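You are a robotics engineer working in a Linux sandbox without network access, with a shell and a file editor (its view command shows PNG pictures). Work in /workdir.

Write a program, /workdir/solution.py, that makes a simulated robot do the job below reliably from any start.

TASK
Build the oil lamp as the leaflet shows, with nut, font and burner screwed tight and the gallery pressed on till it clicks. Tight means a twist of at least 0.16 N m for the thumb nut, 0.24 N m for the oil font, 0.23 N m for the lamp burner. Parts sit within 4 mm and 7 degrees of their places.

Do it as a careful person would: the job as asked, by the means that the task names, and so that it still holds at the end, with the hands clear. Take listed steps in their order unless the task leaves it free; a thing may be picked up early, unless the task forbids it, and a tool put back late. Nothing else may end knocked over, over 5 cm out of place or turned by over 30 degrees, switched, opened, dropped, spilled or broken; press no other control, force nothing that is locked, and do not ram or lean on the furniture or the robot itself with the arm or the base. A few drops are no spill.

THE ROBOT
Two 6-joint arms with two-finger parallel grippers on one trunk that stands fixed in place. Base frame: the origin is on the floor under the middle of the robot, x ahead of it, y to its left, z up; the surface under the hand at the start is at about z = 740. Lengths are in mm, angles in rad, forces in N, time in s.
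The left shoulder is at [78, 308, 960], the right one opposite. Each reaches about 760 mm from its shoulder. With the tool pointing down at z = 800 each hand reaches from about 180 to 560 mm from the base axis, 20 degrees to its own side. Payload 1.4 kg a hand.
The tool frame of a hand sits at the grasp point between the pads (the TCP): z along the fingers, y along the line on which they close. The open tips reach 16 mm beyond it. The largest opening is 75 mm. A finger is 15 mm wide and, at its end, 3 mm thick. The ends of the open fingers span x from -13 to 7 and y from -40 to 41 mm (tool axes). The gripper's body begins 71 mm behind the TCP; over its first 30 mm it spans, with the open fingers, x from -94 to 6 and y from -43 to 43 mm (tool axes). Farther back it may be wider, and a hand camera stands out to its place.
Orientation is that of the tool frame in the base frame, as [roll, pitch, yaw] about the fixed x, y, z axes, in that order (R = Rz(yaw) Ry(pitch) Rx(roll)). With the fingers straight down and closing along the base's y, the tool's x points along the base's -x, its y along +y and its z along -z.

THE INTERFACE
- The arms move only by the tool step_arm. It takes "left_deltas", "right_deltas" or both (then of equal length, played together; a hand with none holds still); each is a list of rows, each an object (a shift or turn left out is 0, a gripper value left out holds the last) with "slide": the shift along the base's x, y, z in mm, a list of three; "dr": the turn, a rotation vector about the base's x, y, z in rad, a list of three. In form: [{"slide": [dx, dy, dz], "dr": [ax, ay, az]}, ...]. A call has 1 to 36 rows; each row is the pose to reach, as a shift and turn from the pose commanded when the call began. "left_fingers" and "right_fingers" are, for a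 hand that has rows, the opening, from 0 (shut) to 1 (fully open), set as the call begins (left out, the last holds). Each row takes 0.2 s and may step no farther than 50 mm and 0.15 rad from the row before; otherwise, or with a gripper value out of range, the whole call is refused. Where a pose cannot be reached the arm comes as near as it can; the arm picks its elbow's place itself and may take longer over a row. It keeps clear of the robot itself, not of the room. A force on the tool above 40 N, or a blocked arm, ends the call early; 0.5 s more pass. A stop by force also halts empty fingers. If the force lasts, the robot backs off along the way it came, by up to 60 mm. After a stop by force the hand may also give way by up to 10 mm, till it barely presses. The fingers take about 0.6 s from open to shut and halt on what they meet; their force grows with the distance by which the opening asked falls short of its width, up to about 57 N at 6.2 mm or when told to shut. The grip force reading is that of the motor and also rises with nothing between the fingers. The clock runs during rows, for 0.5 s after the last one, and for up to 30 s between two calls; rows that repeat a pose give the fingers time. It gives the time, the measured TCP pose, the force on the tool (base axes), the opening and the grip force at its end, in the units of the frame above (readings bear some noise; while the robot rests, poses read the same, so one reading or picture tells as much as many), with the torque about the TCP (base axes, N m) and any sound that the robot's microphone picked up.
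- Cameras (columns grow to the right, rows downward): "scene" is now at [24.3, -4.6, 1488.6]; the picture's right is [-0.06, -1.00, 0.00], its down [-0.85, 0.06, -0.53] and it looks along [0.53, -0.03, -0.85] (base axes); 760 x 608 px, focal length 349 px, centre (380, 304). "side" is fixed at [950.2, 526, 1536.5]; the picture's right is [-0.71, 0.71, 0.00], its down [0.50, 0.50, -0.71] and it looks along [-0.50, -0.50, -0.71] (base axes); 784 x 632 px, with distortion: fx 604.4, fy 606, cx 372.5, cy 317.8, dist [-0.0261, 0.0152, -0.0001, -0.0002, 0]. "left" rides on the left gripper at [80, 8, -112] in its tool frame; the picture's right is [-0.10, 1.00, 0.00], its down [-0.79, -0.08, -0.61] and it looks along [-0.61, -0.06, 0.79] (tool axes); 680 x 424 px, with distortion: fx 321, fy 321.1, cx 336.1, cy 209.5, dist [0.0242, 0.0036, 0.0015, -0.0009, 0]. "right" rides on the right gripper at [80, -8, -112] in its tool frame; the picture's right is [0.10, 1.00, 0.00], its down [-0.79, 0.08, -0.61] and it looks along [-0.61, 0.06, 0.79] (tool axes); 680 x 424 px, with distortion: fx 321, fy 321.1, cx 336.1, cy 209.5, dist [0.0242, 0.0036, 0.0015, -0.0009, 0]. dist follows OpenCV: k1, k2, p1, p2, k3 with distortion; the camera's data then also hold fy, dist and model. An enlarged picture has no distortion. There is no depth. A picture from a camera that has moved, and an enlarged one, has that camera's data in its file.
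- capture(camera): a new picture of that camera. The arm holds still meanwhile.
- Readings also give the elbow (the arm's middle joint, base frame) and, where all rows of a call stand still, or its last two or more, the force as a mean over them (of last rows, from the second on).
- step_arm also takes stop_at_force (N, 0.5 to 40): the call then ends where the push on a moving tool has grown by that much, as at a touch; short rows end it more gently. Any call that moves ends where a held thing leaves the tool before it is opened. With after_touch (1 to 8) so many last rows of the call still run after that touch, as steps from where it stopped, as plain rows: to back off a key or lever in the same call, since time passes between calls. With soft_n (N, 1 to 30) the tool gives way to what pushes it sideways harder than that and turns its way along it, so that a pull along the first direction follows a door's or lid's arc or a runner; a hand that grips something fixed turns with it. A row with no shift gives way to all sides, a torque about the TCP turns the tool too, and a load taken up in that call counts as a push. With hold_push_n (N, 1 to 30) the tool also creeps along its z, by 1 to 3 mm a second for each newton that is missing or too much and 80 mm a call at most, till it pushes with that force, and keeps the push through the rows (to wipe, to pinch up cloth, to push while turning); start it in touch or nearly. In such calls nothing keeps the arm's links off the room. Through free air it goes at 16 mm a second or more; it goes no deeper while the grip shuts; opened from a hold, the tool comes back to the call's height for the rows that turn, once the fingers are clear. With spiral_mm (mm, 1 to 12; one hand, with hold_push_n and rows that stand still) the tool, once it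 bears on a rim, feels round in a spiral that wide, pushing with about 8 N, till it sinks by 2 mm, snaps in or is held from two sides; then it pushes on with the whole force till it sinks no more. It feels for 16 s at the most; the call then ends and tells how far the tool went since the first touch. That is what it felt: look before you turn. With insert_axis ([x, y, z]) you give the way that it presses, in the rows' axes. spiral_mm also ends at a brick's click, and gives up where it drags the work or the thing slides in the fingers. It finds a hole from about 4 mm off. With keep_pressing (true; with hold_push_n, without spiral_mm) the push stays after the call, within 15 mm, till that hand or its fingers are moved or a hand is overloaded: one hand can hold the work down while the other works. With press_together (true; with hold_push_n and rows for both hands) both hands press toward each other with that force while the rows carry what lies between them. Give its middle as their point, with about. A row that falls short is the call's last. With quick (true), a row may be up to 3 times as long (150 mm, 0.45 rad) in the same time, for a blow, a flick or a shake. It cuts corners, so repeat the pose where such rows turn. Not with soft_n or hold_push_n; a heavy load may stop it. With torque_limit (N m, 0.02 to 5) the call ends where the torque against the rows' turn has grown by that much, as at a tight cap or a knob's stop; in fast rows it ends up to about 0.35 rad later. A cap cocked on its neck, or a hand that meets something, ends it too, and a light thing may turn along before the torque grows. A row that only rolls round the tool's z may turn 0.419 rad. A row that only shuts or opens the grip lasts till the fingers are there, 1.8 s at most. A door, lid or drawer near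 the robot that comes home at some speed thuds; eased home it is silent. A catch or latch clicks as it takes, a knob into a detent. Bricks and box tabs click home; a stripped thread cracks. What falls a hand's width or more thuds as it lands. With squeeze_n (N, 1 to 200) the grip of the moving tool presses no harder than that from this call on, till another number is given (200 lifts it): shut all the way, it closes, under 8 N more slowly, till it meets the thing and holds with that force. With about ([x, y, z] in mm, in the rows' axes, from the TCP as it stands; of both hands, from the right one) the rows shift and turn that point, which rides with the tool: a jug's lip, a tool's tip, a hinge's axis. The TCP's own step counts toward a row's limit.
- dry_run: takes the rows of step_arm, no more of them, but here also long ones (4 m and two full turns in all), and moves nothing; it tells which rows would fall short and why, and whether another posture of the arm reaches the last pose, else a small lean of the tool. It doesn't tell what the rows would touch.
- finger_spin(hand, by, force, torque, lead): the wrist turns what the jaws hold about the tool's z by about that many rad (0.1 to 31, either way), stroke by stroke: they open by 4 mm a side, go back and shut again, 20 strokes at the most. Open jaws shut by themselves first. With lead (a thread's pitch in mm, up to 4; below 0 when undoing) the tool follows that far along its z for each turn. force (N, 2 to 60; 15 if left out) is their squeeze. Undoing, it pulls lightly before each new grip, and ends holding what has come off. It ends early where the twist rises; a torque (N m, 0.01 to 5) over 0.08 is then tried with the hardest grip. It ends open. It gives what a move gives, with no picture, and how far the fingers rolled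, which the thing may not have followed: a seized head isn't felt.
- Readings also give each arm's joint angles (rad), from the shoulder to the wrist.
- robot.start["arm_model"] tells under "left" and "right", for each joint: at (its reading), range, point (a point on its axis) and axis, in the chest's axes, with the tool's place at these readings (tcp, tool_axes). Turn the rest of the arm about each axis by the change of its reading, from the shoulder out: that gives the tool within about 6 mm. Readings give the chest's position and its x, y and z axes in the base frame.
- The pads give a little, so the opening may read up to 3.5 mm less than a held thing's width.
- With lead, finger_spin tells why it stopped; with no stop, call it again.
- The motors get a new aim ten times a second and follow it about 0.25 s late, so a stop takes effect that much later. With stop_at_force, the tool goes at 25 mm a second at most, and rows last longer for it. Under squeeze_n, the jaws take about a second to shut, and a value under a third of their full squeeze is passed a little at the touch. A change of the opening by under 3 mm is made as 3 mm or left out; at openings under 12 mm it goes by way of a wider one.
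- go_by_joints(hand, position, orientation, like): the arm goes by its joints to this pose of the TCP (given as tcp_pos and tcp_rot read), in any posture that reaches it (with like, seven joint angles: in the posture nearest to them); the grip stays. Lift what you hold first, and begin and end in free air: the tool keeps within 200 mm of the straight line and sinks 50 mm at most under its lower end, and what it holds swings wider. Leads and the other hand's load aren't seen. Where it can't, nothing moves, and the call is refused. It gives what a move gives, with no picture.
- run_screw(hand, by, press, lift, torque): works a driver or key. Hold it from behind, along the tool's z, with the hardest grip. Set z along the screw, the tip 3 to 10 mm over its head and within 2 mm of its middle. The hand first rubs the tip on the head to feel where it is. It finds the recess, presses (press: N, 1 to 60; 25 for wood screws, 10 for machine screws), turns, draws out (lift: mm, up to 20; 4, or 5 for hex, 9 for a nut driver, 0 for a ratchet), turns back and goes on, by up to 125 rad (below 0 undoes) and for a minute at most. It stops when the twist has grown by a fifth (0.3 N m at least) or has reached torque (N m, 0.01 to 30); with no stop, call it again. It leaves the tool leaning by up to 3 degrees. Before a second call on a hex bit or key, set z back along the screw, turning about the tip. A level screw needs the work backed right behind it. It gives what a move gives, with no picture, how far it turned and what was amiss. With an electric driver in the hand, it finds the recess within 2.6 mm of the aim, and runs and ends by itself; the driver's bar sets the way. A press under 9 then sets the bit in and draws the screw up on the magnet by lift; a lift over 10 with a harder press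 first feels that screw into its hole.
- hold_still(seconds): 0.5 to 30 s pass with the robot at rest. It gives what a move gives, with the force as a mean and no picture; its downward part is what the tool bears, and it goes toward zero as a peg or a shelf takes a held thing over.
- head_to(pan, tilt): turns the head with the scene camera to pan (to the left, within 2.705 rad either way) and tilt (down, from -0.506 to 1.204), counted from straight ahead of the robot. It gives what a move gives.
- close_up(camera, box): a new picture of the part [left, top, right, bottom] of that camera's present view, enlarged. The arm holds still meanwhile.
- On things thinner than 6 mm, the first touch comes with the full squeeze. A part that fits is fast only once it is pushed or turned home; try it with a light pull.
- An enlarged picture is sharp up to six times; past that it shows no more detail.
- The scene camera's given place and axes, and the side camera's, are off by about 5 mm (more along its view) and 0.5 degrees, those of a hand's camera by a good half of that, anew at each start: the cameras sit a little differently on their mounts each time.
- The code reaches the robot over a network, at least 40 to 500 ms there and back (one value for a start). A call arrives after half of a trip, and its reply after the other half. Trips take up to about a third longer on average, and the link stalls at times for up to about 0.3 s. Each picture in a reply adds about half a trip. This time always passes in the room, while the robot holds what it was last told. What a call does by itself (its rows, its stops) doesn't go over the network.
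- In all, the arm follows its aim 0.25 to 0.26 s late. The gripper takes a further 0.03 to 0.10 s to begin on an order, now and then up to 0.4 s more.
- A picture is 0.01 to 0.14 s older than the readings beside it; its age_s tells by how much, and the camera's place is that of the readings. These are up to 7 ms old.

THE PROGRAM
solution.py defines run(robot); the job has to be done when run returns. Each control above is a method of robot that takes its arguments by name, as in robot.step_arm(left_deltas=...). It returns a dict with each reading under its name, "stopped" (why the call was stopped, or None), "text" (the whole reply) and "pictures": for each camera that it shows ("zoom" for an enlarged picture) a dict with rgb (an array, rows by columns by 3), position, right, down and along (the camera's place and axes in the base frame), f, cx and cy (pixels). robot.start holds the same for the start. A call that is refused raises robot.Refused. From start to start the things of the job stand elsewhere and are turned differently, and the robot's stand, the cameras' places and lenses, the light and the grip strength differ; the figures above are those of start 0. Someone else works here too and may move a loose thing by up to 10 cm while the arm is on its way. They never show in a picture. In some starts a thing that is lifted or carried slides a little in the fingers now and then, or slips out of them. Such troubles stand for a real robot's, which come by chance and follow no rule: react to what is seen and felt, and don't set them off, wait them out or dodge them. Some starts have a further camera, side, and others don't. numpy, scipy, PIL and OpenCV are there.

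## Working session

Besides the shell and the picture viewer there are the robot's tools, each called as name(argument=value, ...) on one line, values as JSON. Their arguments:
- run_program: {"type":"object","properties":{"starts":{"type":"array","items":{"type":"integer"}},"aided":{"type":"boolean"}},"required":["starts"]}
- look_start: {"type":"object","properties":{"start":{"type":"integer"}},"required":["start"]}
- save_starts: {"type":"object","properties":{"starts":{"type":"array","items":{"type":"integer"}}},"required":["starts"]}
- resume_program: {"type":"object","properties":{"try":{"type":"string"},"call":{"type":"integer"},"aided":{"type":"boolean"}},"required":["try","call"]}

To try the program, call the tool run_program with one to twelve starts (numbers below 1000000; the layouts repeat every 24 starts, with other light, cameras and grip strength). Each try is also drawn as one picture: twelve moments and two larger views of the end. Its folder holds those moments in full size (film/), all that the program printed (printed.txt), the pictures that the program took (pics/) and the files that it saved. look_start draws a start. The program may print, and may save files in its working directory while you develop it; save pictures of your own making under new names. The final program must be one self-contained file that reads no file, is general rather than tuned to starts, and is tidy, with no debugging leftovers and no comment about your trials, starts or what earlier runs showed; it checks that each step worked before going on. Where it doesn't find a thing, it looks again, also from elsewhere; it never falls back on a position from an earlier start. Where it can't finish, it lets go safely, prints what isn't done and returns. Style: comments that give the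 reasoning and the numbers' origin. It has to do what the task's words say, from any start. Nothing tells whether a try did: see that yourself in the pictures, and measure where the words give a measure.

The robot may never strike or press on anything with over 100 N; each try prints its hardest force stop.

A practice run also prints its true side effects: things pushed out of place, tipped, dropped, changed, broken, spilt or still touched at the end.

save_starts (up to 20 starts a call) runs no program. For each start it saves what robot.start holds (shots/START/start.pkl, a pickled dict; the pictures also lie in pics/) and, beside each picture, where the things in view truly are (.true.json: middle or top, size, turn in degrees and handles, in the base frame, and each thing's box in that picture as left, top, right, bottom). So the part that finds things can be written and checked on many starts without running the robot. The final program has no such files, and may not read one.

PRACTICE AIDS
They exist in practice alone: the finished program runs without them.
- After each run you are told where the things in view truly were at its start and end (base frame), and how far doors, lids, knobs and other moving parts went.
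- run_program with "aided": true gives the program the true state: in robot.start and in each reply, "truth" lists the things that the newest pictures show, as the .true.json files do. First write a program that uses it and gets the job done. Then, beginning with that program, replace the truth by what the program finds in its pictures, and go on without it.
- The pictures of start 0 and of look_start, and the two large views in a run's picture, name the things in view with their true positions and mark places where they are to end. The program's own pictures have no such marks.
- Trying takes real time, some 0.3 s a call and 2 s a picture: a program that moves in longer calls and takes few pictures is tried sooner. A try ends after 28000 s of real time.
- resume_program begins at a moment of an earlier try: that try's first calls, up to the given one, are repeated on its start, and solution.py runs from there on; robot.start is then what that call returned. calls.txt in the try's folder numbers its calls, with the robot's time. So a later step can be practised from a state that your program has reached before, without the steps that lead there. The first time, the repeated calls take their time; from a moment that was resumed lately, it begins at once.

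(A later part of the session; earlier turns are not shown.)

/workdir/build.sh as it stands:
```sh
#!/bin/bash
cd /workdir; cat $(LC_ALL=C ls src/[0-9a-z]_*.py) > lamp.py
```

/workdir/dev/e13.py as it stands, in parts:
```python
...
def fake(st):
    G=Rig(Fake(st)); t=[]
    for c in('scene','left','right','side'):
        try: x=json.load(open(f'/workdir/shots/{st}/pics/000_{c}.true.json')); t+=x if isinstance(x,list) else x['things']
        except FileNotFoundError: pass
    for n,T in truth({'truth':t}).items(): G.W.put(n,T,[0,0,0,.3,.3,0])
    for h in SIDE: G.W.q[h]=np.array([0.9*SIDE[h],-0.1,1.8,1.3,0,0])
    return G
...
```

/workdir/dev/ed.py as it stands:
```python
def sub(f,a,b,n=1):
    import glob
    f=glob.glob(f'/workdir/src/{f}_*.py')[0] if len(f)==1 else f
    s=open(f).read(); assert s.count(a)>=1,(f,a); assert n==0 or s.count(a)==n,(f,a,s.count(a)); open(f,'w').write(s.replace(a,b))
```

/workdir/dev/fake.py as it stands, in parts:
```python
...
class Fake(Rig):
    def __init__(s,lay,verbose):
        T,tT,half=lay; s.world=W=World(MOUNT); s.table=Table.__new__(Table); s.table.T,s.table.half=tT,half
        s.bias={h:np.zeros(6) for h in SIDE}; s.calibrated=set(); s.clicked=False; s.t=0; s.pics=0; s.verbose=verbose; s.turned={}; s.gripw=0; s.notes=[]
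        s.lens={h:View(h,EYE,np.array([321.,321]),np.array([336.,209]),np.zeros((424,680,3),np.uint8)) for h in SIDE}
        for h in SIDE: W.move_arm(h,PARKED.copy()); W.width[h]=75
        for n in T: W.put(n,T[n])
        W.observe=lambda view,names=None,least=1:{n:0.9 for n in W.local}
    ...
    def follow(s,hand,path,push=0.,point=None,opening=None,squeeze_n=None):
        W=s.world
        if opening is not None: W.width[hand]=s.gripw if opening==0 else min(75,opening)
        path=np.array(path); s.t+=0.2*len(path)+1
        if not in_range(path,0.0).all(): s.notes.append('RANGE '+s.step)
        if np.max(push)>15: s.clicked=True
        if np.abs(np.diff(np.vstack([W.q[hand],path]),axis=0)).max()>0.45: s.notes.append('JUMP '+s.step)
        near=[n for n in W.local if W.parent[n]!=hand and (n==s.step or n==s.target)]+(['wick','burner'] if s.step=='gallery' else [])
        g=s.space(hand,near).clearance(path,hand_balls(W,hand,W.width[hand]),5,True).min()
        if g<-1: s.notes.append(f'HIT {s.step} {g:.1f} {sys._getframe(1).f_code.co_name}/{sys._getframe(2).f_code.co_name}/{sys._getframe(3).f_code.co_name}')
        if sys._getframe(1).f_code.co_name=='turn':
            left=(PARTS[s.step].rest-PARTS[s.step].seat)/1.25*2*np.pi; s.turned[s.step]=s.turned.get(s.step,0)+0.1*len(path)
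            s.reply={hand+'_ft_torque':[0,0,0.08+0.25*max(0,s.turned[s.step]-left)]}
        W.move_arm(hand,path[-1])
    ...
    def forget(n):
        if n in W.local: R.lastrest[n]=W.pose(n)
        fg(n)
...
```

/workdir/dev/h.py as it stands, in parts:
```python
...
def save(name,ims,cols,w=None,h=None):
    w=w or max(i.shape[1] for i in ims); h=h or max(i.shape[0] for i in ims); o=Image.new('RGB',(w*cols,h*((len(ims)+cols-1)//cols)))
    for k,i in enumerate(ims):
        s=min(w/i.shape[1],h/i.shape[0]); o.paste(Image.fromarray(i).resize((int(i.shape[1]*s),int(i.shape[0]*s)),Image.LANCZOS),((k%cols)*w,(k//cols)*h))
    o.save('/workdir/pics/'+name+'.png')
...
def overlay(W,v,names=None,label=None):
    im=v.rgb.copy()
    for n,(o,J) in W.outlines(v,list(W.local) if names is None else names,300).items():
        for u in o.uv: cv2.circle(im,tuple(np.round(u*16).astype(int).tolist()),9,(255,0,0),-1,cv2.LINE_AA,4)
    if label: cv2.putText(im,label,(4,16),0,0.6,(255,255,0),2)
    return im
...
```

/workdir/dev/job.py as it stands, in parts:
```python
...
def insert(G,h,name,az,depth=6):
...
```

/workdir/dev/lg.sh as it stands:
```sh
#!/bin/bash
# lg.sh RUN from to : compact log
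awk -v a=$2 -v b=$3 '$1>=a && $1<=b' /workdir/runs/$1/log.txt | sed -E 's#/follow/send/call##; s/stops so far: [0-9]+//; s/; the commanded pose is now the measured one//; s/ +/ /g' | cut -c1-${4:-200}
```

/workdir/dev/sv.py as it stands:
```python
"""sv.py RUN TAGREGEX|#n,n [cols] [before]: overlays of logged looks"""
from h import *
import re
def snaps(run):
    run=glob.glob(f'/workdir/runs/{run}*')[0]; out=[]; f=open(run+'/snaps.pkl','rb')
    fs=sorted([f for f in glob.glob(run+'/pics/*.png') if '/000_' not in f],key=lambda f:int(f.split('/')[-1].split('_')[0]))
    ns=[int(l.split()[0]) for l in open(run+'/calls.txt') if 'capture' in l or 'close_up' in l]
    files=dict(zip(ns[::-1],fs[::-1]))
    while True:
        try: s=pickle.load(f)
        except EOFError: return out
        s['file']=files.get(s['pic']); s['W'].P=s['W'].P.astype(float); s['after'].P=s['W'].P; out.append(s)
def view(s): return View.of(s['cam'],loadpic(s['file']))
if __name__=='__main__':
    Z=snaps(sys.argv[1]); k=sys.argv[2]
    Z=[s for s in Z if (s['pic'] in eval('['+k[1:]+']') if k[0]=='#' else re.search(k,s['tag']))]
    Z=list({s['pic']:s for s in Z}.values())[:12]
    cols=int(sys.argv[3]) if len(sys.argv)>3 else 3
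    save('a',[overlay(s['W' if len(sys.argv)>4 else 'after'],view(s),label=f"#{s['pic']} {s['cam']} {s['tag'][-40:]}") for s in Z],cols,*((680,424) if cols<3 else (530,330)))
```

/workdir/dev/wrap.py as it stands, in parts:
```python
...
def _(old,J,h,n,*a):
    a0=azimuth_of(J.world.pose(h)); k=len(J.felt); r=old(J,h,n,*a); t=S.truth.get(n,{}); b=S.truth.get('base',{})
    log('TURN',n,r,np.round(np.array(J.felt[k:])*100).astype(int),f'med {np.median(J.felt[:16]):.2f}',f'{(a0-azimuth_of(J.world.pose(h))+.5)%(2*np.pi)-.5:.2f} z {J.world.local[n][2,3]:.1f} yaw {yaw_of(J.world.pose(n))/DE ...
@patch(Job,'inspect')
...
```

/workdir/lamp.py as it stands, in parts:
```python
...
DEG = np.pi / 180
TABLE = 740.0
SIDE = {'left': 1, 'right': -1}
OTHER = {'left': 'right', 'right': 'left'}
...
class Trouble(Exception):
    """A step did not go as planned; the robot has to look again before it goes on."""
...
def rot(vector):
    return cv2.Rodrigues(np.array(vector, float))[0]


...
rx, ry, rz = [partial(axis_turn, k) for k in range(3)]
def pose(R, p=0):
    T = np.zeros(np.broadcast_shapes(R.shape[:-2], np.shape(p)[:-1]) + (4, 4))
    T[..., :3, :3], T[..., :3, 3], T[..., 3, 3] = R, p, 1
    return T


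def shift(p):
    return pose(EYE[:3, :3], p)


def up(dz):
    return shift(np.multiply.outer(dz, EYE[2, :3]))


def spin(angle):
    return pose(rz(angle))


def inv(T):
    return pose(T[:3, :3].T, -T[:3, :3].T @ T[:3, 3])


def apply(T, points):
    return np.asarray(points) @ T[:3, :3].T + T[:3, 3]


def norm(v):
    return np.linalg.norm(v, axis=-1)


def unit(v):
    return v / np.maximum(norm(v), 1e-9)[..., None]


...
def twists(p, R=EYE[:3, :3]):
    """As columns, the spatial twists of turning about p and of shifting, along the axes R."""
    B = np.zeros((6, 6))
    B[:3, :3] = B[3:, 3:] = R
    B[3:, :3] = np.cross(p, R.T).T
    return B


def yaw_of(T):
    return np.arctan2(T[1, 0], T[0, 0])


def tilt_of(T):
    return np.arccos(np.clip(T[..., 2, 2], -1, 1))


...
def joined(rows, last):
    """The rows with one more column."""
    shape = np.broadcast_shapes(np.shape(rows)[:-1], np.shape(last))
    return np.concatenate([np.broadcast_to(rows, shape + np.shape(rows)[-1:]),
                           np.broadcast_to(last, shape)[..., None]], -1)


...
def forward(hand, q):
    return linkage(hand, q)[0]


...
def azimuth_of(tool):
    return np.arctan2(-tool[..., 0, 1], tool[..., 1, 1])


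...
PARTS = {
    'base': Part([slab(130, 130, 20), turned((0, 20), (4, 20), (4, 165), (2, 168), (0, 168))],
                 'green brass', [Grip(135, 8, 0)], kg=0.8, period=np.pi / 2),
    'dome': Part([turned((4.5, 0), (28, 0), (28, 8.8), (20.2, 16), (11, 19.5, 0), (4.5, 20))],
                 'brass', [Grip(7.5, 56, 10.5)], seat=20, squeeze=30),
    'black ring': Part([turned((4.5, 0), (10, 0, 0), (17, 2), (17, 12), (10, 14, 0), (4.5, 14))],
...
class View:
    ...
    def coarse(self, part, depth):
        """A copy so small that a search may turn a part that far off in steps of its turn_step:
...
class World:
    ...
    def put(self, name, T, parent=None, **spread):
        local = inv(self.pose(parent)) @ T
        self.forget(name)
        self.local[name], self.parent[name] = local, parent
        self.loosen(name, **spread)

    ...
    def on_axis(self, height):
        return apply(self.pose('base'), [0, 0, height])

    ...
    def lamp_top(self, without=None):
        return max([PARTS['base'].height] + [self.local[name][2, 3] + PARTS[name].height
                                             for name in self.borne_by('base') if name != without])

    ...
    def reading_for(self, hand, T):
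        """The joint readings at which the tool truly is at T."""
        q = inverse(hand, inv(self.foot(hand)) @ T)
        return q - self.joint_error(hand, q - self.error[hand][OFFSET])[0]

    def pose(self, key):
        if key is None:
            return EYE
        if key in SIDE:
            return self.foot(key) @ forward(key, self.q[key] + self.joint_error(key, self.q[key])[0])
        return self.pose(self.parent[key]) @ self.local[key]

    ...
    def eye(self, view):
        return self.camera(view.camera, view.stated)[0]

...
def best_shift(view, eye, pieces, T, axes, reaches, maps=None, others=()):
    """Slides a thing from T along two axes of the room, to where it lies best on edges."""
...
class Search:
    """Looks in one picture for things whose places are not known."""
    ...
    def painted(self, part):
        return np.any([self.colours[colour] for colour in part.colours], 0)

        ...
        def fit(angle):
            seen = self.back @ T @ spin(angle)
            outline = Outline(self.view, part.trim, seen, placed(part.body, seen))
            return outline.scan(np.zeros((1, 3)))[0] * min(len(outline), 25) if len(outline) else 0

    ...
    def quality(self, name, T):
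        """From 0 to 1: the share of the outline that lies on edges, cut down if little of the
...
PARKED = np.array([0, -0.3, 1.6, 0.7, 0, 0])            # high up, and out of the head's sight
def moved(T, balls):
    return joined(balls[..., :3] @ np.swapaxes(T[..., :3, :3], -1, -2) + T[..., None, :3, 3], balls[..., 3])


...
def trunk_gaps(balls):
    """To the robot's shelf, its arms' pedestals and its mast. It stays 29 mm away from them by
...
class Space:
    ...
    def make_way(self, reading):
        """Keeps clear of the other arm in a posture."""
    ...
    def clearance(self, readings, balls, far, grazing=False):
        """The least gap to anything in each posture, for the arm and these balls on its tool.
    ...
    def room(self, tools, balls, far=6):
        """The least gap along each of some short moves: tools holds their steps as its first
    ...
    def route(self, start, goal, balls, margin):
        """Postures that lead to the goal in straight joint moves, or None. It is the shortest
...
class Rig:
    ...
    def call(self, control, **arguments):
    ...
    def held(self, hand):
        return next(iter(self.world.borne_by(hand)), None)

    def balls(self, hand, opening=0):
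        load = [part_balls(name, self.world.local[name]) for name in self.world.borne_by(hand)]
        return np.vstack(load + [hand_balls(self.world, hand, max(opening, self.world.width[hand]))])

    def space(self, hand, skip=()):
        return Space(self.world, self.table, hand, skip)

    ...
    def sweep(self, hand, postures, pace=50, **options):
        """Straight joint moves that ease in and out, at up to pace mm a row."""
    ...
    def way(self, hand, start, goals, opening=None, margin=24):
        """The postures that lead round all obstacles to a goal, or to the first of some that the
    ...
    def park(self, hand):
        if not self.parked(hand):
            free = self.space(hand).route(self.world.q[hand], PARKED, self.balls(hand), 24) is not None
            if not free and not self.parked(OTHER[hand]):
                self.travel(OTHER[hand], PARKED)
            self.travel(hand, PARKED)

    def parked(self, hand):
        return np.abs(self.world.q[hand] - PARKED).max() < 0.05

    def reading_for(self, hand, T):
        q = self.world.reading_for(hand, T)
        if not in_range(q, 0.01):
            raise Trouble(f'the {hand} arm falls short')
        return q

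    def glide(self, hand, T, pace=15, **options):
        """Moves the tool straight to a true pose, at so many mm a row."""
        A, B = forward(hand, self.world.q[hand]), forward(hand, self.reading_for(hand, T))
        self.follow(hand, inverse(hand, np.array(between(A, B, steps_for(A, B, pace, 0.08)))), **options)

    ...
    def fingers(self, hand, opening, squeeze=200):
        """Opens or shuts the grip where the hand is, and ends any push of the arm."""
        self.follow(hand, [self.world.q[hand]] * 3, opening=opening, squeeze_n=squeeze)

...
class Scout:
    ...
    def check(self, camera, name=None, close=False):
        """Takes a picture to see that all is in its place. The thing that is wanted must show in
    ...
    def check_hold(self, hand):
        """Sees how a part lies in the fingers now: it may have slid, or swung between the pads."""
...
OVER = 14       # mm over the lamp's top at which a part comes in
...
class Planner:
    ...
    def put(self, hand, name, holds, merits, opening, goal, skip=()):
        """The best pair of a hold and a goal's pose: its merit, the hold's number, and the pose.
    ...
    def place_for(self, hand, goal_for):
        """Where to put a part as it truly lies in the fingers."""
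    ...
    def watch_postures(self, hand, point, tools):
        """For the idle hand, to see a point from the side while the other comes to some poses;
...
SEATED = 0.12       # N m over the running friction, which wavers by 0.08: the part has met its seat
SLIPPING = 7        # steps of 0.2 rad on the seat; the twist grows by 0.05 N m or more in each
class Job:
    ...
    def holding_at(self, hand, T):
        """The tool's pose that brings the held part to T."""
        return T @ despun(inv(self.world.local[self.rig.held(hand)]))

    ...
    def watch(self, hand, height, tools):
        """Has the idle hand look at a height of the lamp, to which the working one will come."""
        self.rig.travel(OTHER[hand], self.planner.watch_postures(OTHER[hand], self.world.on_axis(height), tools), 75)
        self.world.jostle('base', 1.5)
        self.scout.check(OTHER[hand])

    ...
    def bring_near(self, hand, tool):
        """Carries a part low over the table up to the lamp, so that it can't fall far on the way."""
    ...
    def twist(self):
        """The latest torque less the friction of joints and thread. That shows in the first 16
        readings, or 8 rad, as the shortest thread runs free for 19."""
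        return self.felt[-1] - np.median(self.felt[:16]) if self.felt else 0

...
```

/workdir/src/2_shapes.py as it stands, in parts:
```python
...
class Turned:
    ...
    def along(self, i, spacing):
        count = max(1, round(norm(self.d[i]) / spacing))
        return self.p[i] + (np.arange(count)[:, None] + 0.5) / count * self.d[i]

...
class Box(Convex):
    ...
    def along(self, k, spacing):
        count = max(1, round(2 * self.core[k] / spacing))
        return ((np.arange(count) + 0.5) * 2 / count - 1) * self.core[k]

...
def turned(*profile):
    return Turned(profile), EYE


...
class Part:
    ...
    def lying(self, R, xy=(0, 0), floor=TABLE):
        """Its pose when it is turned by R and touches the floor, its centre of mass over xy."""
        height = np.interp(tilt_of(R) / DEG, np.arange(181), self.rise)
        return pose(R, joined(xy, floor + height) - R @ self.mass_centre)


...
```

```bash
cd /workdir/dev; cat > jb.py <<'EOF'
"""job state at a logged look"""
from sv import *
import lamp
def job_at(run,n):
    d=glob.glob(f'/workdir/runs/{run}*')[0]; J,_=pickle.load(open(d+'/cp_site_base.pkl','rb'))
    s=[s for s in snaps(run) if s['n']<=n][-1]; W=s['after']; J.world.__dict__.update(W.__dict__); return J
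def why(space,q,balls):
    out={}
    things,other=space.things,space.other_arm
    space.things,space.other_arm={},np.zeros((0,4)); out['room']=space.clearance(q,balls,60)
    out['trunk']=trunk_gaps(moved(forward(space.hand,q),balls[::-2])).min(-1)
    space.other_arm=other; out['other']=space.clearance(q,balls,60); space.other_arm=np.zeros((0,4))
    for n,T in things.items():
        space.things={n:T}; g=space.clearance(q,balls,60)
        if (g<out['room']).any(): out[n]=g
    space.things,space.other_arm=things,other
    return {k:np.round(v,1).tolist() for k,v in out.items()}
EOF
cat > t1.py <<'EOF'
from jb import *
for run,n,h in (('029_start2',1451,'left'),('029_start10',1246,'left')):
    J=job_at(run,n); W=J.world; R=J.rig; sp=R.space(h); b=R.balls(h)
    print(run,'q',W.q[h],W.pose(h)[:3,3],'other',W.q[OTHER[h]],W.pose(OTHER[h])[:3,3],'base',W.pose('base')[:3,3]); print(why(sp,W.q[h][None],b))
    T=J.planner.place_for(h,J.planner.on_lamp); goal=inv(W.pose('base'))@T
    g=R.reading_for(h,J.holding_at(h,W.pose('base')@up(W.lamp_top()+OVER)@spin(yaw_of(goal)))); print('goal',g,why(sp,g[None],b))
    for m in (24,8.4,3): print(m,sp.route(W.q[h],g,b,m) is not None, sp.route(W.q[h],PARKED,b,m) is not None, sp.route(PARKED,g,b,m) is not None)
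J=job_at('029_start5',226); W=J.world; R=J.rig; h='left'; sp=R.space(h); b=R.balls(h,75)
print('q',W.q[h],'other',W.q['right'],W.pose('right')[:3,3],'base',W.pose('base')[:3,3],why(sp,W.q[h][None],b))
T=J.planner.place_for('right',J.planner.on_lamp); goal=inv(W.pose('base'))@T
at=lambda z:J.holding_at('right',W.pose('base')@up(z)@spin(yaw_of(goal)))
P=J.planner.watch_postures(h,W.on_axis(168),[at(goal[2,3]),at(182)]); print(len(P))
EOF
python3 t1.py
```

```text
029_start2 q [-1.05  0.69  1.75  0.07 -0.18 -0.29] [ 325.15 -123.18  798.37] other [ 0.52 -0.65  2.01  0.74 -0.38 -0.33] [ 267.68 -129.16 1118.39] base [369.87  17.63 740.  ]
{'room': [35.1], 'trunk': [17.7], 'other': [35.1], 'holder': [20.7], 'shade': [24.9]}
goal [-0.81  0.3   0.93  1.3  -0.28 -0.42] {'room': [60.0], 'trunk': [146.6], 'other': [60.0], 'chimney': [13.6]}
24 False False True
8.4 False False True
3 False False True
029_start10 q [-1.02  0.69  1.7   0.26 -0.31 -0.56] [330.39 -85.49 790.33] other [ 0.29 -0.51  2.03  0.69 -0.82  0.26] [ 264.55 -106.64 1117.61] base [344.06  58.07 740.  ]
{'room': [26.0], 'trunk': [7.2], 'other': [19.2], 'holder': [19.5], 'shade': [24.0]}
goal [-0.67  0.19  1.03  1.35  0.07  0.09] {'room': [60.0], 'trunk': [197.8], 'other': [60.0], 'chimney': [13.8]}
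24 False False True
8.4 False False True
3 False False True
q [ 0.01 -0.3   1.6   0.69  0.01  0.  ] other [ 1.23  1.06  1.03  0.6  -0.05 -0.15] [255.69 226.38 780.58] base [323.67  47.86 740.  ] {'room': [60.0], 'trunk': [169.9], 'other': [60.0]}
0
```

```bash
cd /workdir; dev/lg.sh 029_start9 368 402 200 | grep -v "scene survey"; dev/lg.sh 029_start9 402 440 150 | grep "PICK\|HELD\|SITS"; for s in 0 2 5 7 9 10; do grep -h "check_hold" runs/029_start$s/log.txt | sed -E 's/^ *([0-9]+).*max move \(([0-9.]+), .([a-z ]+).*/\1:\3:\2/' | awk -F: '$3>3' | tr '\n' ' '; grep -c "try_out" runs/029_start$s/log.txt; done
```

```text
 368 519 mv r 3 add/fetch/take/pick/glide F [-0.4 -0.8 1.5] Mz -0.01 w 66.4 0.1
 369 519 LOOK#369 right add/fetch/take/pick/check/close_look/look block:0.92 cup:0.96 galle:0.89 burne:0.83 sprea:0.88 base:0.84 dome:0.86 | max move (0.1, 'spreader')
 370 520 mv r 1 add/fetch/take/pick/grasp/settle/glide F [0.1 0.1 1.5] Mz -0.02 w 66.4 0.1
 370 520 settled 1 [-0.4 0.2 -0.9] bias [-1.4 -0.8 1.3 -3.9 -1. 0.8]
 371 522 mv r 3 add/fetch/take/pick/grasp/fingers F [-2.9 -1.9 1.1] Mz 0.08 w 49.3 26.3
 371 522 HELD cup [ 1. -0. 0.6] [-0.1 0.3 0.1] err [ 0. -3.8 -0. ] tilt 0.0/0
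 372 523 mv r 4 add/fetch/lift/glide F [ 2.3 0.2 -4. ] Mz 0.02 w 49.1 26.6
 373 523 LOOK#373 right add/fetch/check_hold leafl:0.98 block:0.92 galle:0.85 burne:0.89 sprea:0.91 base:0.63 dome:0.85 black:0.80 cup:0.88 | max move (1.3, 'cup')
 374 526 mv l 10 add/put_on/watch/travel/sweep F [3.3 2.3 1.5] Mz 0.04 w 75.1 0.1
 375 526 LOOK#375 left add/put_on/watch/check/look leafl:0.90 holde:0.69 block:0.93 crown:0.70 galle:0.76 sprea:0.74 base:0.60 stem:0.79 brass:0.50 bead:0.71 cup:0.66 | max move (0.9, 'cup')
 376 530 mv r 23 add/put_on/travel/sweep F [2.6 1.3 0.7] Mz 0.11 w 1.8 0.2 stopped in row 7 (right hand): the held thing left the tool
 377 531 !!!! Trouble: the right arm stopped: stopped in row 7 (right hand): the held thing left the tool. @ add/put_on/travel/sweep/follow/send
 378 532 mv l 2 free_hands/release F [-1.9 -0.7 -1.2] Mz 0.0 w 75.1 0.1
 379 534 mv l 3 free_hands/release/fingers F [-1.1 0.1 -1.3] Mz 0.01 w 75.1 0.1
 380 535 mv l 4 free_hands/back_off/glide F [-0.1 -1.9 -2.8] Mz 0.13 w 75.1 0.1
 381 536 mv r 2 free_hands/release F [-0.5 0.3 0.7] Mz -0.03 w 0.0 41.0
 382 538 mv r 3 free_hands/release/fingers F [ 0. 0.2 -0.3] Mz -0.01 w 16.9 0.0
 383 539 mv r 4 free_hands/back_off/glide F [ 0.1 1.3 -2.7] Mz 0.03 w 16.9 0.0
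 384 542 mv l 10 survey/park/travel/sweep F [-3.2 -0.1 -5.9] Mz 0.06 w 75.1 0.1
 385 545 mv r 10 survey/park/travel/sweep F [-2.2 1.2 -6.2] Mz -0.04 w 16.9 0.0
 394 554 mv r 9 survey/examine/view_from/travel/sweep F [3.3 0.8 2.4] Mz 0.05 w 75.1 0.1
 395 554 LOOK#395 right survey/examine/look leafl:0.88 shade:0.62 holde:0.88 block:0.90 font:0.69 crown:0.80 galle:0.74 wick:0.69 nut:0.69 sprea:0.76 base:0.80 dome:0.81 black:0.77 stem:0.77 brass:0.8
 396 554 LOOK#396 right survey/examine/find cup:0.83 | max move (0.0, 'cup')
 397 554 LOOK#397 scene add/check/look leafl:0.93 shade:0.92 block:0.83 font:0.78 crown:0.90 chimn:0.78 wick:0.81 nut:0.94 base:0.62 dome:0.88 stem:0.82 bead:0.62 cup:0.76 | max move (0.3, 'cup')
 397 554 PICK cup right tilt 150 merit -39.8 rise 45 [ 479.3 -139.1 754.2] err [ 87.3 44.9 -24.8] tilt 180.0/1
 398 561 mv r 15 add/fetch/take/move_aside/fetch/take/pick/travel/sweep F [-7.2 -0.1 0.5] Mz 0.05 w 66.1 0.0
 399 561 LOOK#399 right add/fetch/take/move_aside/fetch/take/pick/check/look block:0.93 galle:0.68 burne:0.80 base:0.71 cup:0.78 | max move (1.0, 'cup')
 400 562 mv r 1 add/fetch/take/move_aside/fetch/take/pick/settle/glide F [-11.8 -0.5 2.6] Mz -0.01 w 66.1 0.1
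 400 562 settled 1 [ 2. -0.1 1.8] bias [ 0.2 2.1 -8. 4.3 0.7 -2.3]
 401 563 mv r 3 add/fetch/take/move_aside/fetch/take/pick/glide F [-3.4 0.5 1.1] Mz -0.03 w 66.1 0.0
 402 563 LOOK#402 right add/fetch/take/move_aside/fetch/take/pick/check/close_look/look galle:0.73 cup:0.83 | max move (0.3, 'cup')
 409 571 HELD cup [-2.8 0.1 2.4] [ 0.2 -0.8 -0.3] err [ 0.6 -5.4 -1. ] tilt 180.0/180
 433 599 PICK cup right tilt 26 merit 15.2 rise 45 [ 459.9 -328.3 740.1] err [ 0.9 -5.3 0.1] tilt 0.0/0
 439 607 HELD cup [ 1.1 -0.1 -1.4] [-0.3 0.4 0.3] err [ 0.4 -6.3 -0.7] tilt 0.0/0
0
210:base:3.3 1354:chimney:5.2 0
78:bead:4.4 0
0
411:cup:3.1 485:nut:4.5 957:holder:3.6 0
156:base:3.3 1002:gallery:3.7 2
```

```bash
cd /workdir; cat > /tmp/e3.py <<'EOF'
import sys; sys.path.insert(0,'/workdir/dev')
from ed import sub
# A: height bias
sub('2','''        self.seat, self.mouth, self.kg, self.squeeze = seat, mouth, kg, squeeze
        self.rest, self.twist = seat + thread, twist
''','''        # Sight puts a part on the lamp 1.4 to 3 mm above its true height, and all goes by sight.
        self.seat, self.mouth = seat and seat + 2, mouth + 2
        self.rest, self.twist, self.kg, self.squeeze = self.seat + thread, twist, kg, squeeze
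''')
sub('a','''            goal = max(height - 20, lowest - 2)''','''            goal = max(height - 20, lowest - 3)''')
sub('a','''            if height > goal + 6:''','''            if height > goal + 7:''')
sub('a','''        rig.glide(hand, at(lowest - 2), pace=2)

    def inspect''','''        rig.glide(hand, at(lowest - 3), pace=2)

    def inspect''')
# B: screwing
sub('a','''SLIPPING = 7        # steps of 0.2 rad on the seat; the twist grows by 0.05 N m or more in each''','''SLIPPING = 10       # steps of 0.1 rad on the seat; the twist grows by 0.025 to 0.14 N m in each''')
sub('a','''That shows in the first 16
        readings, or 8 rad, as the shortest thread runs free for 19."""
        return self.felt[-1] - np.median(self.felt[:16]) if self.felt else 0''','''That shows in the first 30
        readings, or 9 rad, as the shortest thread runs free for 19."""
        return self.felt[-1] - np.median(self.felt[:30]) if self.felt else 0''')
sub('a','''        It aims a quarter over the twist that is asked; if the fingers slip, just that will do.
        A push of 4 N catches the thread, and keeps the base from turning along."""''','''        Two readings must be 40 % over the twist that is asked; if the fingers slip, the mean of
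        five must reach it. A push of 4 N catches the thread and keeps the base from turning."""''')
sub('a','''            rows = 2 if self.twist() > SEATED else 5''','''            rows = 1 if self.twist() > SEATED else 3''')
sub('a','''            enough = part.twist if len(twists) == SLIPPING else 1.25 * part.twist + 0.03
            tight = len(twists) > 1 and max(twists[1:]) > enough
''','''            tight = (len(twists) > 1 and min(twists[-2:]) > 1.4 * part.twist
                     or len(twists) == SLIPPING and np.mean(twists[-5:]) > part.twist)
''')
# C: worker first
sub('a','''        self.bring_near(hand, at(top))
        self.watch(hand, part.mouth, [at(lowest), at(top + OVER)])
        rig.travel(hand, rig.reading_for(hand, at(top + OVER)))
        self.scout.check_hold(hand)
''','''        self.bring_near(hand, at(top))
        self.scout.check('scene')
        rig.travel(hand, rig.reading_for(hand, at(top + OVER)))
        self.watch(hand, part.mouth, at(lowest))
        self.scout.check_hold(hand)
''')
sub('a','''    def watch(self, hand, height, tools):
        """Has the idle hand look at a height of the lamp, to which the working one will come."""
        self.rig.travel(OTHER[hand], self.planner.watch_postures(OTHER[hand], self.world.on_axis(height), tools), 75)
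''','''    def watch(self, hand, height, tool):
        """Has the idle hand look at a height of the lamp, clear of the other's way to a pose."""
        self.rig.travel(OTHER[hand], self.planner.watch_postures(OTHER[hand], self.world.on_axis(height), tool), 75)
''')
sub('a','''self.watch(hand, height, [world.pose(hand)])''','''self.watch(hand, height, world.pose(hand))''')
sub('a','''self.watch(hand, part.seat, [world.pose(hand)])''','''self.watch(hand, part.seat, world.pose(hand))''')
sub('a','''        self.watch(hand, PARTS[name].mouth, [at(0), at(34)])
        rig.travel(hand, rig.reading_for(hand, at(34)), 23)
''','''        rig.park(OTHER[hand])
        rig.travel(hand, rig.reading_for(hand, at(34)), 23)
        self.watch(hand, PARTS[name].mouth, at(0))
''')
sub('9','''    def watch_postures(self, hand, point, tools):
        """For the idle hand, to see a point from the side while the other comes to some poses;
        the best first. Across the worker's line of sight it shows what the worker cannot tell."""
        worker, space = OTHER[hand], self.rig.space(hand)
        stops = [self.world.reading_for(worker, tool) for tool in tools]
        for reading in [*stops, (self.world.q[worker] + stops[-1]) / 2]:
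            space.make_way(reading)
''','''    def watch_postures(self, hand, point, tool):
        """For the idle hand, to see a point from the side while the other goes down to a pose;
        the best first. Across the worker's line of sight it shows what the worker cannot tell."""
        space = self.rig.space(hand)
        space.make_way(self.world.reading_for(OTHER[hand], tool))
''')
sub('9','azimuth_of(tools[0])','azimuth_of(tool)')
sub('7','''        """The postures that lead round all obstacles to a goal, or to the first of some that the
        hand can get to."""
        space, balls = self.space(hand), self.balls(hand, opening or 0)
        for goal in np.atleast_2d(goals)[:30:5]:
            for share in (1, 0.35):
                path = space.route(start, goal, balls, share * margin)
                if path is not None:
                    return path
        raise Trouble(f'the {hand} arm finds no way')

    def travel(self, hand, goals, opening=None, margin=24):
        """Goes that way; with a load, at half the pace."""
        path = self.way(hand, self.world.q[hand], goals, opening, margin)
        self.sweep''','''        """The postures that lead round all obstacles to a goal, or to the first of some that the
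        hand can get to."""
        space, balls = self.space(hand), self.balls(hand, opening or 0)
        for goal in np.atleast_2d(goals)[:30:5]:
            for share in (1, 0.35):
                path = space.route(start, goal, balls, share * margin)
                if path is not None:
                    return path
        raise Trouble(f'the {hand} arm finds no way')

    def travel(self, hand, goals, opening=None, margin=24):
        """Goes that way; with a load, at half the pace. If need be, an idle arm makes room."""
        other = OTHER[hand]
        try:
            path = self.way(hand, self.world.q[hand], goals, opening, margin)
        except Trouble:
            if self.parked(other) or self.held(other):
                raise
            self.sweep(other, self.way(other, self.world.q[other], PARKED))
            path = self.way(hand, self.world.q[hand], goals, opening, margin)
        self.sweep''')
sub('7','''            free = self.space(hand).route(self.world.q[hand], PARKED, self.balls(hand), 24) is not None
            if not free and not self.parked(OTHER[hand]):
                self.travel(OTHER[hand], PARKED)
''','')
# D: wait for the grip
sub('a','''        self.rig.fingers(hand, 0, PARTS[name].squeeze)
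''','''        self.rig.fingers(hand, 0, PARTS[name].squeeze)
        if self.rig.reply[hand + '_grasp_force'] < 0.7 * min(PARTS[name].squeeze, 30):      # still shutting
            self.rig.call('hold_still', seconds=1)
''')
EOF
python3 /tmp/e3.py; sed -i 's/felt\[:16\]/felt[:30]/' dev/wrap.py; python3 - <<'EOF'
import sys; sys.path.insert(0,'/workdir/dev')
from ed import sub
sub('/workdir/dev/fake.py',"s.gripw=0; s.notes=[]","s.gripw=0; s.notes=[]; s.reply={h+'_grasp_force':30 for h in SIDE}")
sub('/workdir/dev/fake.py',"s.reply={hand+'_ft_torque':[0,0,0.08+0.25*max(0,s.turned[s.step]-left)]}","s.reply[hand+'_ft_torque']=[0,0,0.08+0.25*max(0,s.turned[s.step]-left)]")
EOF
./build.sh; cd dev; (timeout 550 python3 fake.py 0 1 2 3 4 5 2:1 5:1 9:1 > /tmp/f1.txt 2>&1 &  timeout 550 python3 fake.py 6 7 8 9 10 11 10:1 7:1 0:1 > /tmp/f2.txt 2>&1; wait); cut -c1-330 /tmp/f1.txt /tmp/f2.txt
```

```text
0 ok [] cpu 7 robot 1595s pics 305 strokes 0 site [389.87   0.23] black/l26 base/l38 dome/l26 black/l26 stem/l38 brass/r44 bead/r26 cup/r26 nut/l26 [l5 4.0] font/l26 [l25 2.5] holde/r26 burne/r26 [l30 2.5] wick/l26 galle/l26 sprea/r44 chimn/l38 shade/l50 crown/r38 ['HIT holder -1.2 glide/lower/put_on', 'HIT holder -1.2 release/p
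1 ok [] cpu 8 robot 1650s pics 311 strokes 0 site [409.82   0.18] crown/l26 base/l26 dome/l26 black/l26 stem/l26 brass/l26 bead/r26 cup/l26 nut/l38 [l10 3.3] font/l26 [l25 2.3] holde/r26 burne/r26 [l30 2.3] wick/l26 galle/l26 sprea/l38 chimn/r44 shade/l56 crown/l44 ['HIT holder -1.2 glide/lower/put_on', 'HIT holder -1.2 release/
2 ok [] cpu 9 robot 1722s pics 329 strokes 0 site [379.82  10.17] font/l26 burne/l26 cup/r26 bead/l26 sprea/l26 base/l26 dome/l26 black/r32 stem/l26 brass/l26 bead/l26 cup/r26 nut/l26 [l5 4.0] font/l26 [l20 2.5] holde/r26 burne/l26 [l25 2.4] wick/l26 galle/r26 sprea/l26 chimn/l50 shade/l50 crown/l38 ['HIT holder -1.2 glide/lower
3 ok [] cpu 8 robot 1609s pics 305 strokes 0 site [379.61   9.93] burne/l26 base/l26 dome/l26 black/l26 stem/l26 brass/l14 bead/l26 cup/l32 nut/l26 [l5 4.0] font/l44 [l20 2.5] holde/r26 burne/l26 [l25 2.4] wick/l26 galle/r26 sprea/r26 chimn/l38 shade/l50 crown/r38 ['HIT holder -1.2 glide/lower/put_on', 'HIT holder -1.2 release/p
4 ok [] cpu 8 robot 1603s pics 305 strokes 0 site [389.57  -0.11] burne/l26 base/l26 dome/l26 black/r32 stem/l26 brass/r26 bead/l26 cup/r26 nut/l26 [l5 4.0] font/l26 [l25 2.5] holde/r26 burne/l26 [r30 2.5] wick/l26 galle/r26 sprea/l50 chimn/l38 shade/l50 crown/l44 ['HIT holder -1.2 glide/lower/put_on', 'HIT holder -1.2 release/p
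5 ok [] cpu 9 robot 1624s pics 313 strokes 0 site [339.83  50.15] burne/r26 black/r26 bead/l26 base/l26 dome/l26 black/l26 stem/r26 brass/l26 bead/l26 cup/l8 nut/l26 [l0 4.0] font/l26 [l5 3.5] holde/r26 burne/r26 [l10 2.7] wick/l26 galle/r26 sprea/r26 chimn/l26 shade/l44 crown/r44 ['HIT holder -1.2 glide/lower/put_on', 'HIT hold
2:1 ok [] cpu 8 robot 1645s pics 316 strokes 0 site [380.04  20.43] burne/r26 galle/r26 chimn/l26 base/l26 dome/r26 black/l26 stem/r26 brass/r38 bead/r26 cup/l38 nut/l26 [l5 4.0] font/l26 [l25 2.7] holde/r26 burne/r26 [l25 2.5] wick/l26 galle/r26 sprea/l26 chimn/l38 shade/l50 crown/r44 ['HIT holder -1.2 glide/lower/put_on', 'HIT
5:1 ok [] cpu 8 robot 1621s pics 310 strokes 0 site [369.59  19.9 ] holde/r26 cup/r26 base/l26 dome/l26 black/l26 stem/l26 brass/r26 bead/r26 cup/l26 nut/r26 [l0 4.0] font/r26 [l20 2.7] holde/r26 burne/l26 [l20 2.4] wick/r44 galle/l26 sprea/l26 chimn/l32 shade/l50 crown/r38 ['HIT holder -1.2 glide/lower/put_on', 'HIT holder -1.2
9:1 ok [] cpu 7 robot 1677s pics 311 strokes 0 site [419.92   0.26] burne/r26 base/l62 dome/r32 black/l26 stem/l26 brass/r26 bead/r50 cup/l38 nut/r32 [l10 2.8] font/l26 [l35 2.5] holde/l26 burne/r26 [l30 2.2] wick/l38 galle/l38 sprea/l32 chimn/r44 shade/l56 crown/r44 ['HIT holder -1.2 glide/lower/put_on', 'HIT holder -1.2 releas
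6 ok [] cpu 8 robot 1664s pics 317 strokes 0 site [369.83  20.17] galle/r26 cup/r26 bead/r26 base/l26 dome/l26 black/l26 stem/l26 brass/l26 bead/r26 cup/r26 nut/l26 [l0 4.0] font/l26 [l15 2.5] holde/r26 burne/l32 [l30 2.7] wick/l32 galle/r26 sprea/l26 chimn/l32 shade/l50 crown/l38 ['HIT holder -1.2 glide/lower/put_on', 'HIT hold
7 ok [] cpu 9 robot 1693s pics 329 strokes 0 site [389.98   0.37] font/l26 burne/l26 bead/r26 brass/r26 sprea/r26 base/l44 dome/l26 black/r26 stem/l26 brass/r26 bead/r26 cup/r26 nut/l26 [l5 4.0] font/l26 [l25 2.5] holde/r26 burne/l26 [l30 2.5] wick/l26 galle/r26 sprea/r26 chimn/l38 shade/l50 crown/r38 ['HIT holder -1.2 glide/low
8 ok [] cpu 7 robot 1599s pics 301 strokes 0 site [422.03   7.38] dome/l38 black/l26 stem/l26 brass/l26 bead/r26 cup/r26 nut/l26 [l10 2.9] font/l26 [l35 2.5] holde/r26 burne/r38 [l30 2.3] wick/l26 galle/r26 sprea/r38 chimn/r44 shade/l56 crown/r44 ['HIT holder -1.2 glide/lower/put_on', 'HIT holder -1.2 release/put_on/add']
9 ok [] cpu 8 robot 1702s pics 326 strokes 0 site [419.83  30.14] dome/l26 stem/l26 burne/r26 sprea/l26 base/l62 dome/l26 black/r32 stem/l26 brass/l26 bead/l26 cup/r26 nut/l32 [l5 4.0] font/l26 [l30 2.5] holde/r32 burne/r26 [l25 2.3] wick/l26 galle/r32 sprea/l26 chimn/l38 shade/l50 crown/r50 ['HIT holder -1.4 glide/lower/put_on'
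10 ok [] cpu 8 robot 1580s pics 297 strokes 0 site [358.18  51.2 ] base/r26 dome/l20 black/r32 stem/r44 brass/l26 bead/l32 cup/l26 nut/l26 [l0 4.0] font/l26 [l10 2.9] holde/r26 burne/r26 [l15 2.7] wick/l26 galle/l26 sprea/l26 chimn/l32 shade/l44 crown/l32 ['HIT holder -1.2 glide/lower/put_on', 'HIT holder -1.2 release/put_on/add
11 ok [] cpu 8 robot 1631s pics 311 strokes 0 site [389.84   0.2 ] burne/l14 chimn/r26 base/l26 dome/r26 black/r26 stem/l26 brass/l26 bead/l26 cup/l26 nut/l26 [l5 4.0] font/l38 [l25 2.5] holde/r26 burne/l26 [r30 2.5] wick/l26 galle/r26 sprea/l26 chimn/r38 shade/l50 crown/r38 ['HIT holder -1.2 glide/lower/put_on', 'HIT holder -1.
    Trouble: no hand can get at the spreader. @add:58/add:2360/fetch:2037/take:2032/move_aside:2053/fetch:2037/take:2033
10:1 LEFT ['spreader'] cpu 7 robot 1476s pics 253 strokes 0 site [378.39  11.29] galle/r26 base/r26 dome/l50 black/l26 stem/l38 brass/r26 bead/l38 cup/l26 nut/l26 [l5 4.0] font/r26 [l20 2.5] holde/l26 burne/l26 [l25 2.5] wick/r38 galle/r26 ['HIT holder -1.2 glide/lower/put_on', 'HIT holder -1.2 release/put_on/add']
7:1 ok [] cpu 8 robot 1723s pics 321 strokes 0 site [459.95   0.37] cup/r26 bead/r38 base/l44 dome/r26 black/r26 stem/l26 brass/l44 bead/r26 cup/r26 nut/r26 [l25 2.5] font/l26 [l40 2.3] holde/l26 burne/l32 [l40 2.3] wick/l32 galle/l32 sprea/r38 chimn/l50 shade/l62 crown/r50 ['HIT holder -1.2 glide/lower/put_on', 'HIT holder -1.2
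0:1 ok [] cpu 8 robot 1745s pics 321 strokes 0 site [459.6   -0.06] stem/l50 black/r26 base/l38 dome/r26 black/r26 stem/l26 brass/l26 bead/l26 cup/r44 nut/l26 [l25 2.5] font/l26 [l40 2.3] holde/l26 burne/l32 [l40 2.3] wick/l32 galle/l32 sprea/l44 chimn/r50 shade/l62 crown/r50 ['HIT holder -1.2 glide/lower/put_on', 'HIT holder -1
```

```bash
cd /workdir; cat > /tmp/e4.py <<'EOF'
import sys; sys.path.insert(0,'/workdir/dev')
from ed import sub
sub('5','''def turns_of(part, fallen):''','''def turns_at(part, tilt):
    """A part at a tilt, toward all sides."""
    return list(rz(np.arange(0, 2 * np.pi, part.turn_step / max(np.sin(tilt), 1e-3))) @ ry(tilt))


def turns_of(part, fallen):''')
sub('5','''            round_about = np.pi if part.reversible else 2 * np.pi
            turns += list(rz(np.arange(0, round_about, step / max(np.sin(tilt), 1e-3))) @ ry(tilt))
''','''            turns += turns_at(part, tilt)
''')
sub('5','''    def candidates(self, name, fallen, cells, size, free):
        """The likeliest poses of a part within some square cells of the table."""
        part = PARTS[name]
        view = self.view.coarse(part, np.median(apply(self.back, joined(cells, TABLE))[:, 2]))
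        paint, free = [cv2.resize(mask, view.size.tolist(), interpolation=cv2.INTER_NEAREST)
                       for mask in (self.painted(part) * free, free)]
        maps = view.edge_maps * (cv2.dilate(paint, np.ones((7, 7))) * free)
''','''    def clues(self, part, depth, free):
        """A coarse view, with its free pixels in a part's colours and the edges next to those."""
        view = self.view.coarse(part, depth)
        paint, free = [cv2.resize(mask, view.size.tolist(), interpolation=cv2.INTER_NEAREST)
                       for mask in (self.painted(part) * free, free)]
        return view, paint, view.edge_maps * (cv2.dilate(paint, np.ones((7, 7))) * free)

    def candidates(self, name, fallen, cells, size, free):
        """The likeliest poses of a part within some square cells of the table."""
        part = PARTS[name]
        view, paint, maps = self.clues(part, np.median(apply(self.back, joined(cells, TABLE))[:, 2]), free)
''')
sub('5','''    def polish(self, name, T, floor):
        """Fits a part that lies on a floor to the edges near it."""
        part, screens = PARTS[name], self.screens()
        free = [2, 3, 4] if abs(T[2, 2]) > 0.999 else [0, 1, 2, 3, 4]
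''','''    def lodged(self, name, point, within):
        """Looks near a point for a part that may lean or hang on something, and so be turned anyhow.
        Gives the best quality and pose."""
        part, ray, depth = PARTS[name], unit(point - self.eye[:3, 3]), apply(self.back, point)[2]
        view, _, maps = self.clues(part, depth, np.ones(self.view.size[::-1], np.uint8))
        step = part.turn_step * depth       # along the ray, this moves the ends as far as a step of turn
        rough = [best_shift(view, self.eye, part.body, pose(R, point + k * step * ray - R @ part.middle),
                            self.eye[:3, :2].T, [within] * 2, maps)
                 for tilt in np.arange(0, 1.64 if part.reversible else 3.2, part.turn_step) for R in turns_at(part, tilt)
                 for k in range(-round(within / step), round(within / step) + 1)]
        fits = [self.polish(name, T) for T, in distinct(rough, 25)]
        return max([(self.quality(name, T), T) for T in fits], key=lambda fit: fit[0], default=(0, None))

    def polish(self, name, T, floor=None):
        """Fits a part, which may lie on a floor, to the edges near it."""
        part, screens = PARTS[name], self.screens()
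        free = slice(2 if floor and abs(T[2, 2]) > 0.999 else 0, 5 if floor else 6)
''')
sub('5','''np.diag(np.array([100, 100, 100, 0.04, 0.04])[free])      # 0.1 rad''','''np.diag(np.repeat([100, 0.04], 3)[free])      # 0.1 rad''')
sub('5','''            T = part.lying(rot(x[:3]) @ T[:3, :3], centre[:2] + x[3:5], floor)
''','''            R, centre = rot(x[:3]) @ T[:3, :3], centre + x[3:]
            T = part.lying(R, centre[:2], floor) if floor else pose(R, centre - R @ part.mass_centre)
''')
sub('5','''def turns_at(part''','''def distinct(candidates, count):
    """The best few of some (score, pose, ...) that differ in place or tilt, without their scores."""
    kept = []
    for score, T, *rest in sorted(candidates, key=lambda candidate: -candidate[0]):
        if score < 0.12 or len(kept) == count:
            break
        if all(norm(T[:3, 3] - U[:3, 3]) > 10 or T[:3, 2] @ U[:3, 2] < 0.9 for U, *_ in kept):
            kept.append((T, *rest))
    return kept


def turns_at(part''')
sub('5','''            kept = []
            for score, T, search, floor in sorted(rough, key=lambda candidate: -candidate[0]):
                if score < 0.12 or len(kept) == tries * (3 if fallen else 1):
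                    break
                if all(norm(T[:3, 3] - U[:3, 3]) > 10 or T[:3, 2] @ U[:3, 2] < 0.9 for U in kept):
                    kept.append(T)
                    T = search.polish(name, T, floor)
                    shortlist.append((search.quality(name, T), name, T, search))
''','''            for T, search, floor in distinct(rough, tries * (3 if fallen else 1)):
                T = search.polish(name, T, floor)
                shortlist.append((search.quality(name, T), name, T, search))
''')
EOF
python3 /tmp/e4.py; ./build.sh; cd dev; cat > t2.py <<'EOF'
from jb import *
Z=snaps('029_start7'); J=job_at('029_start7',1196); W=J.world; W.forget('gallery')
s=[s for s in Z if s['pic']==1190][0]; v=view(s); ims=[]
for name in ('gallery','crown','spreader','chimney'):
    T0=W.local.get(name); W.forget(name)
    t=time.process_time(); S=Search(W,J.rig.table,v); q,T=S.lodged(name,W.on_axis(W.lamp_top()),80)
    print(name,q,(inv(W.pose('base'))@T)[:3,3],tilt_of(T)/DEG,time.process_time()-t); W.put(name,T); ims.append(overlay(W,v,[name],f'{name} {q:.2f}')); W.forget(name)
    if T0 is not None: W.put(name,T0)
save('a',ims,2,680,544)
EOF
python3 t2.py
```

```text
gallery 0.7757575757575758 [ -3.35  20.77 269.68] 126.56680156582293 6.609270123
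crown 0.35714285714285715 [-94.64  -1.63 294.38] 67.50223842249112 7.797368453000001
spreader 0.673469387755102 [-43.67 -30.94 239.53] 20.68669950887346 25.38653459
chimney 0.35185185185185186 [-26.11 -84.84 334.03] 148.39533474987795 41.532936397
```

View /workdir/pics/a.png

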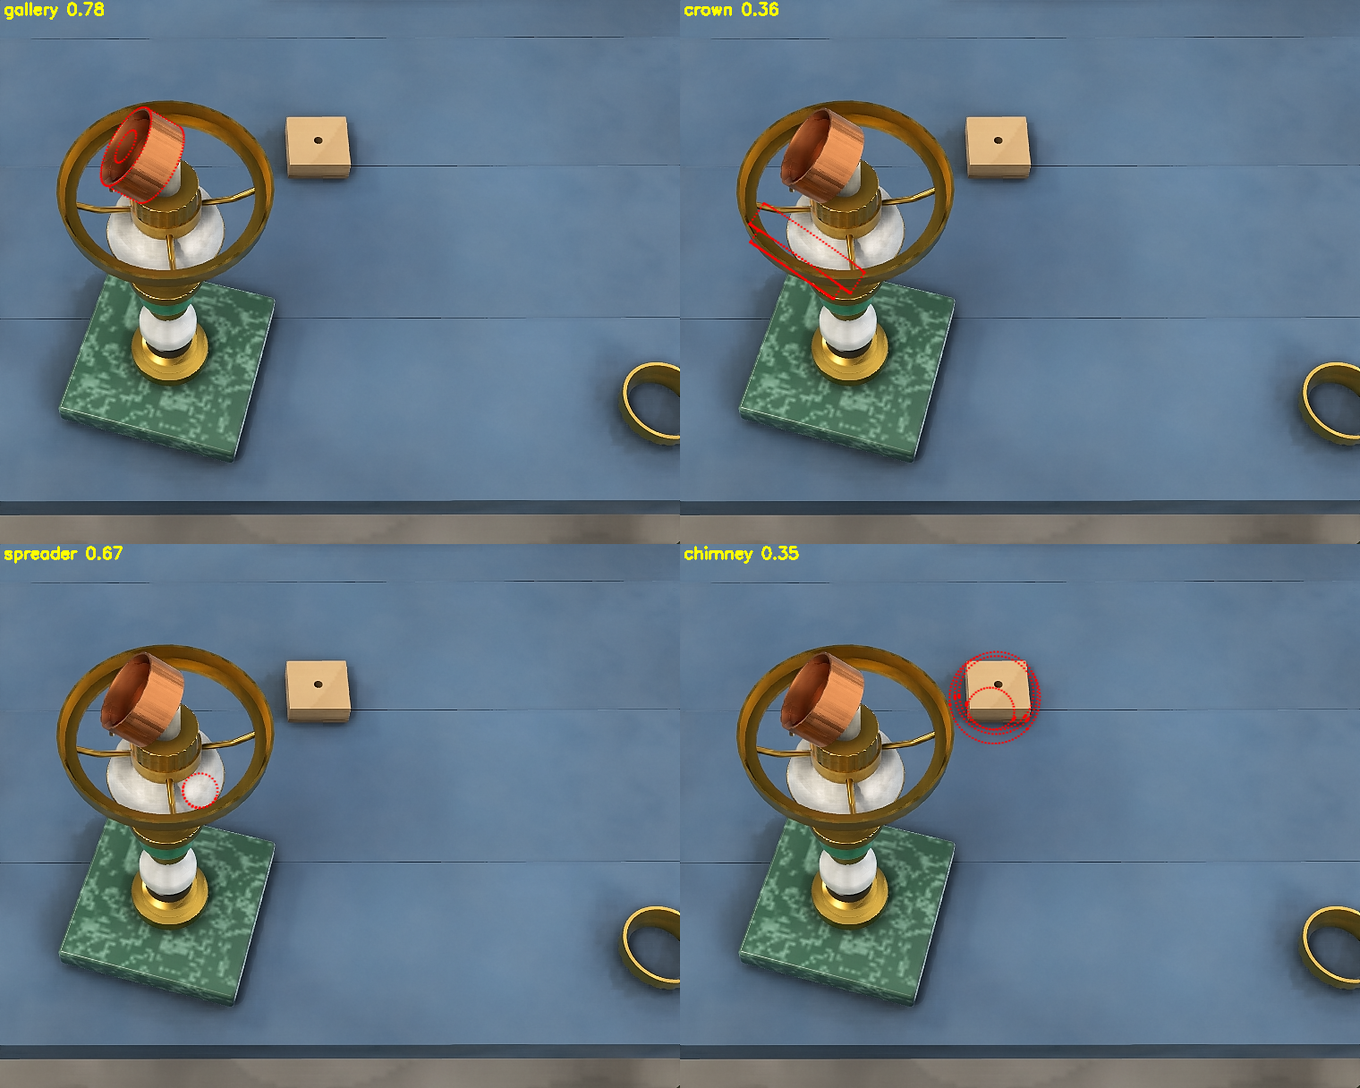

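```bash
cd /workdir/dev; cat > t2.py <<'EOF'
from jb import *
Z=snaps('029_start7'); J=job_at('029_start7',1196); W=J.world; W.forget('gallery')
s=[s for s in Z if s['pic']==1190][0]; v=view(s); ims=[]; name='gallery'
S=Search(W,J.rig.table,v); oq=S.quality; L=[]
def q(n,T): r=oq(n,T); L.append((r,T)); return r
S.quality=q; S.lodged(name,W.on_axis(W.lamp_top()),80)
L.sort(key=lambda x:-x[0])
for r,T in L[:8]:
    W.put(name,T); print(round(r,2),(inv(W.pose('base'))@T@shift(PARTS[name].middle))[:3,3],tilt_of(T)/DEG)
    im=overlay(W,v,[name])[80:240,60:240]; ims.append(cv2.resize(im,None,fx=2,fy=2,interpolation=cv2.INTER_CUBIC)); W.forget(name)
ims[-1]=cv2.resize(v.rgb[80:240,60:240],None,fx=2,fy=2,interpolation=cv2.INTER_CUBIC)
save('a',ims,4)
EOF
python3 t2.py
```

```text
0.78 [ -2.22  12.01 263.13] 126.56680156582293
0.77 [ -1.95  12.22 262.68] 52.62732350289751
0.68 [ 23.2   20.89 229.71] 127.11864912408718
0.66 [ 35.52  25.43 210.15] 51.85744025454837
0.58 [  3.71  13.42 253.86] 97.51639024351962
0.52 [  0.61  12.49 259.11] 82.7963022531575
0.51 [ -3.65   8.15 264.68] 28.654894276365336
0.5 [  0.83  31.04 268.44] 90.52556649744982
```

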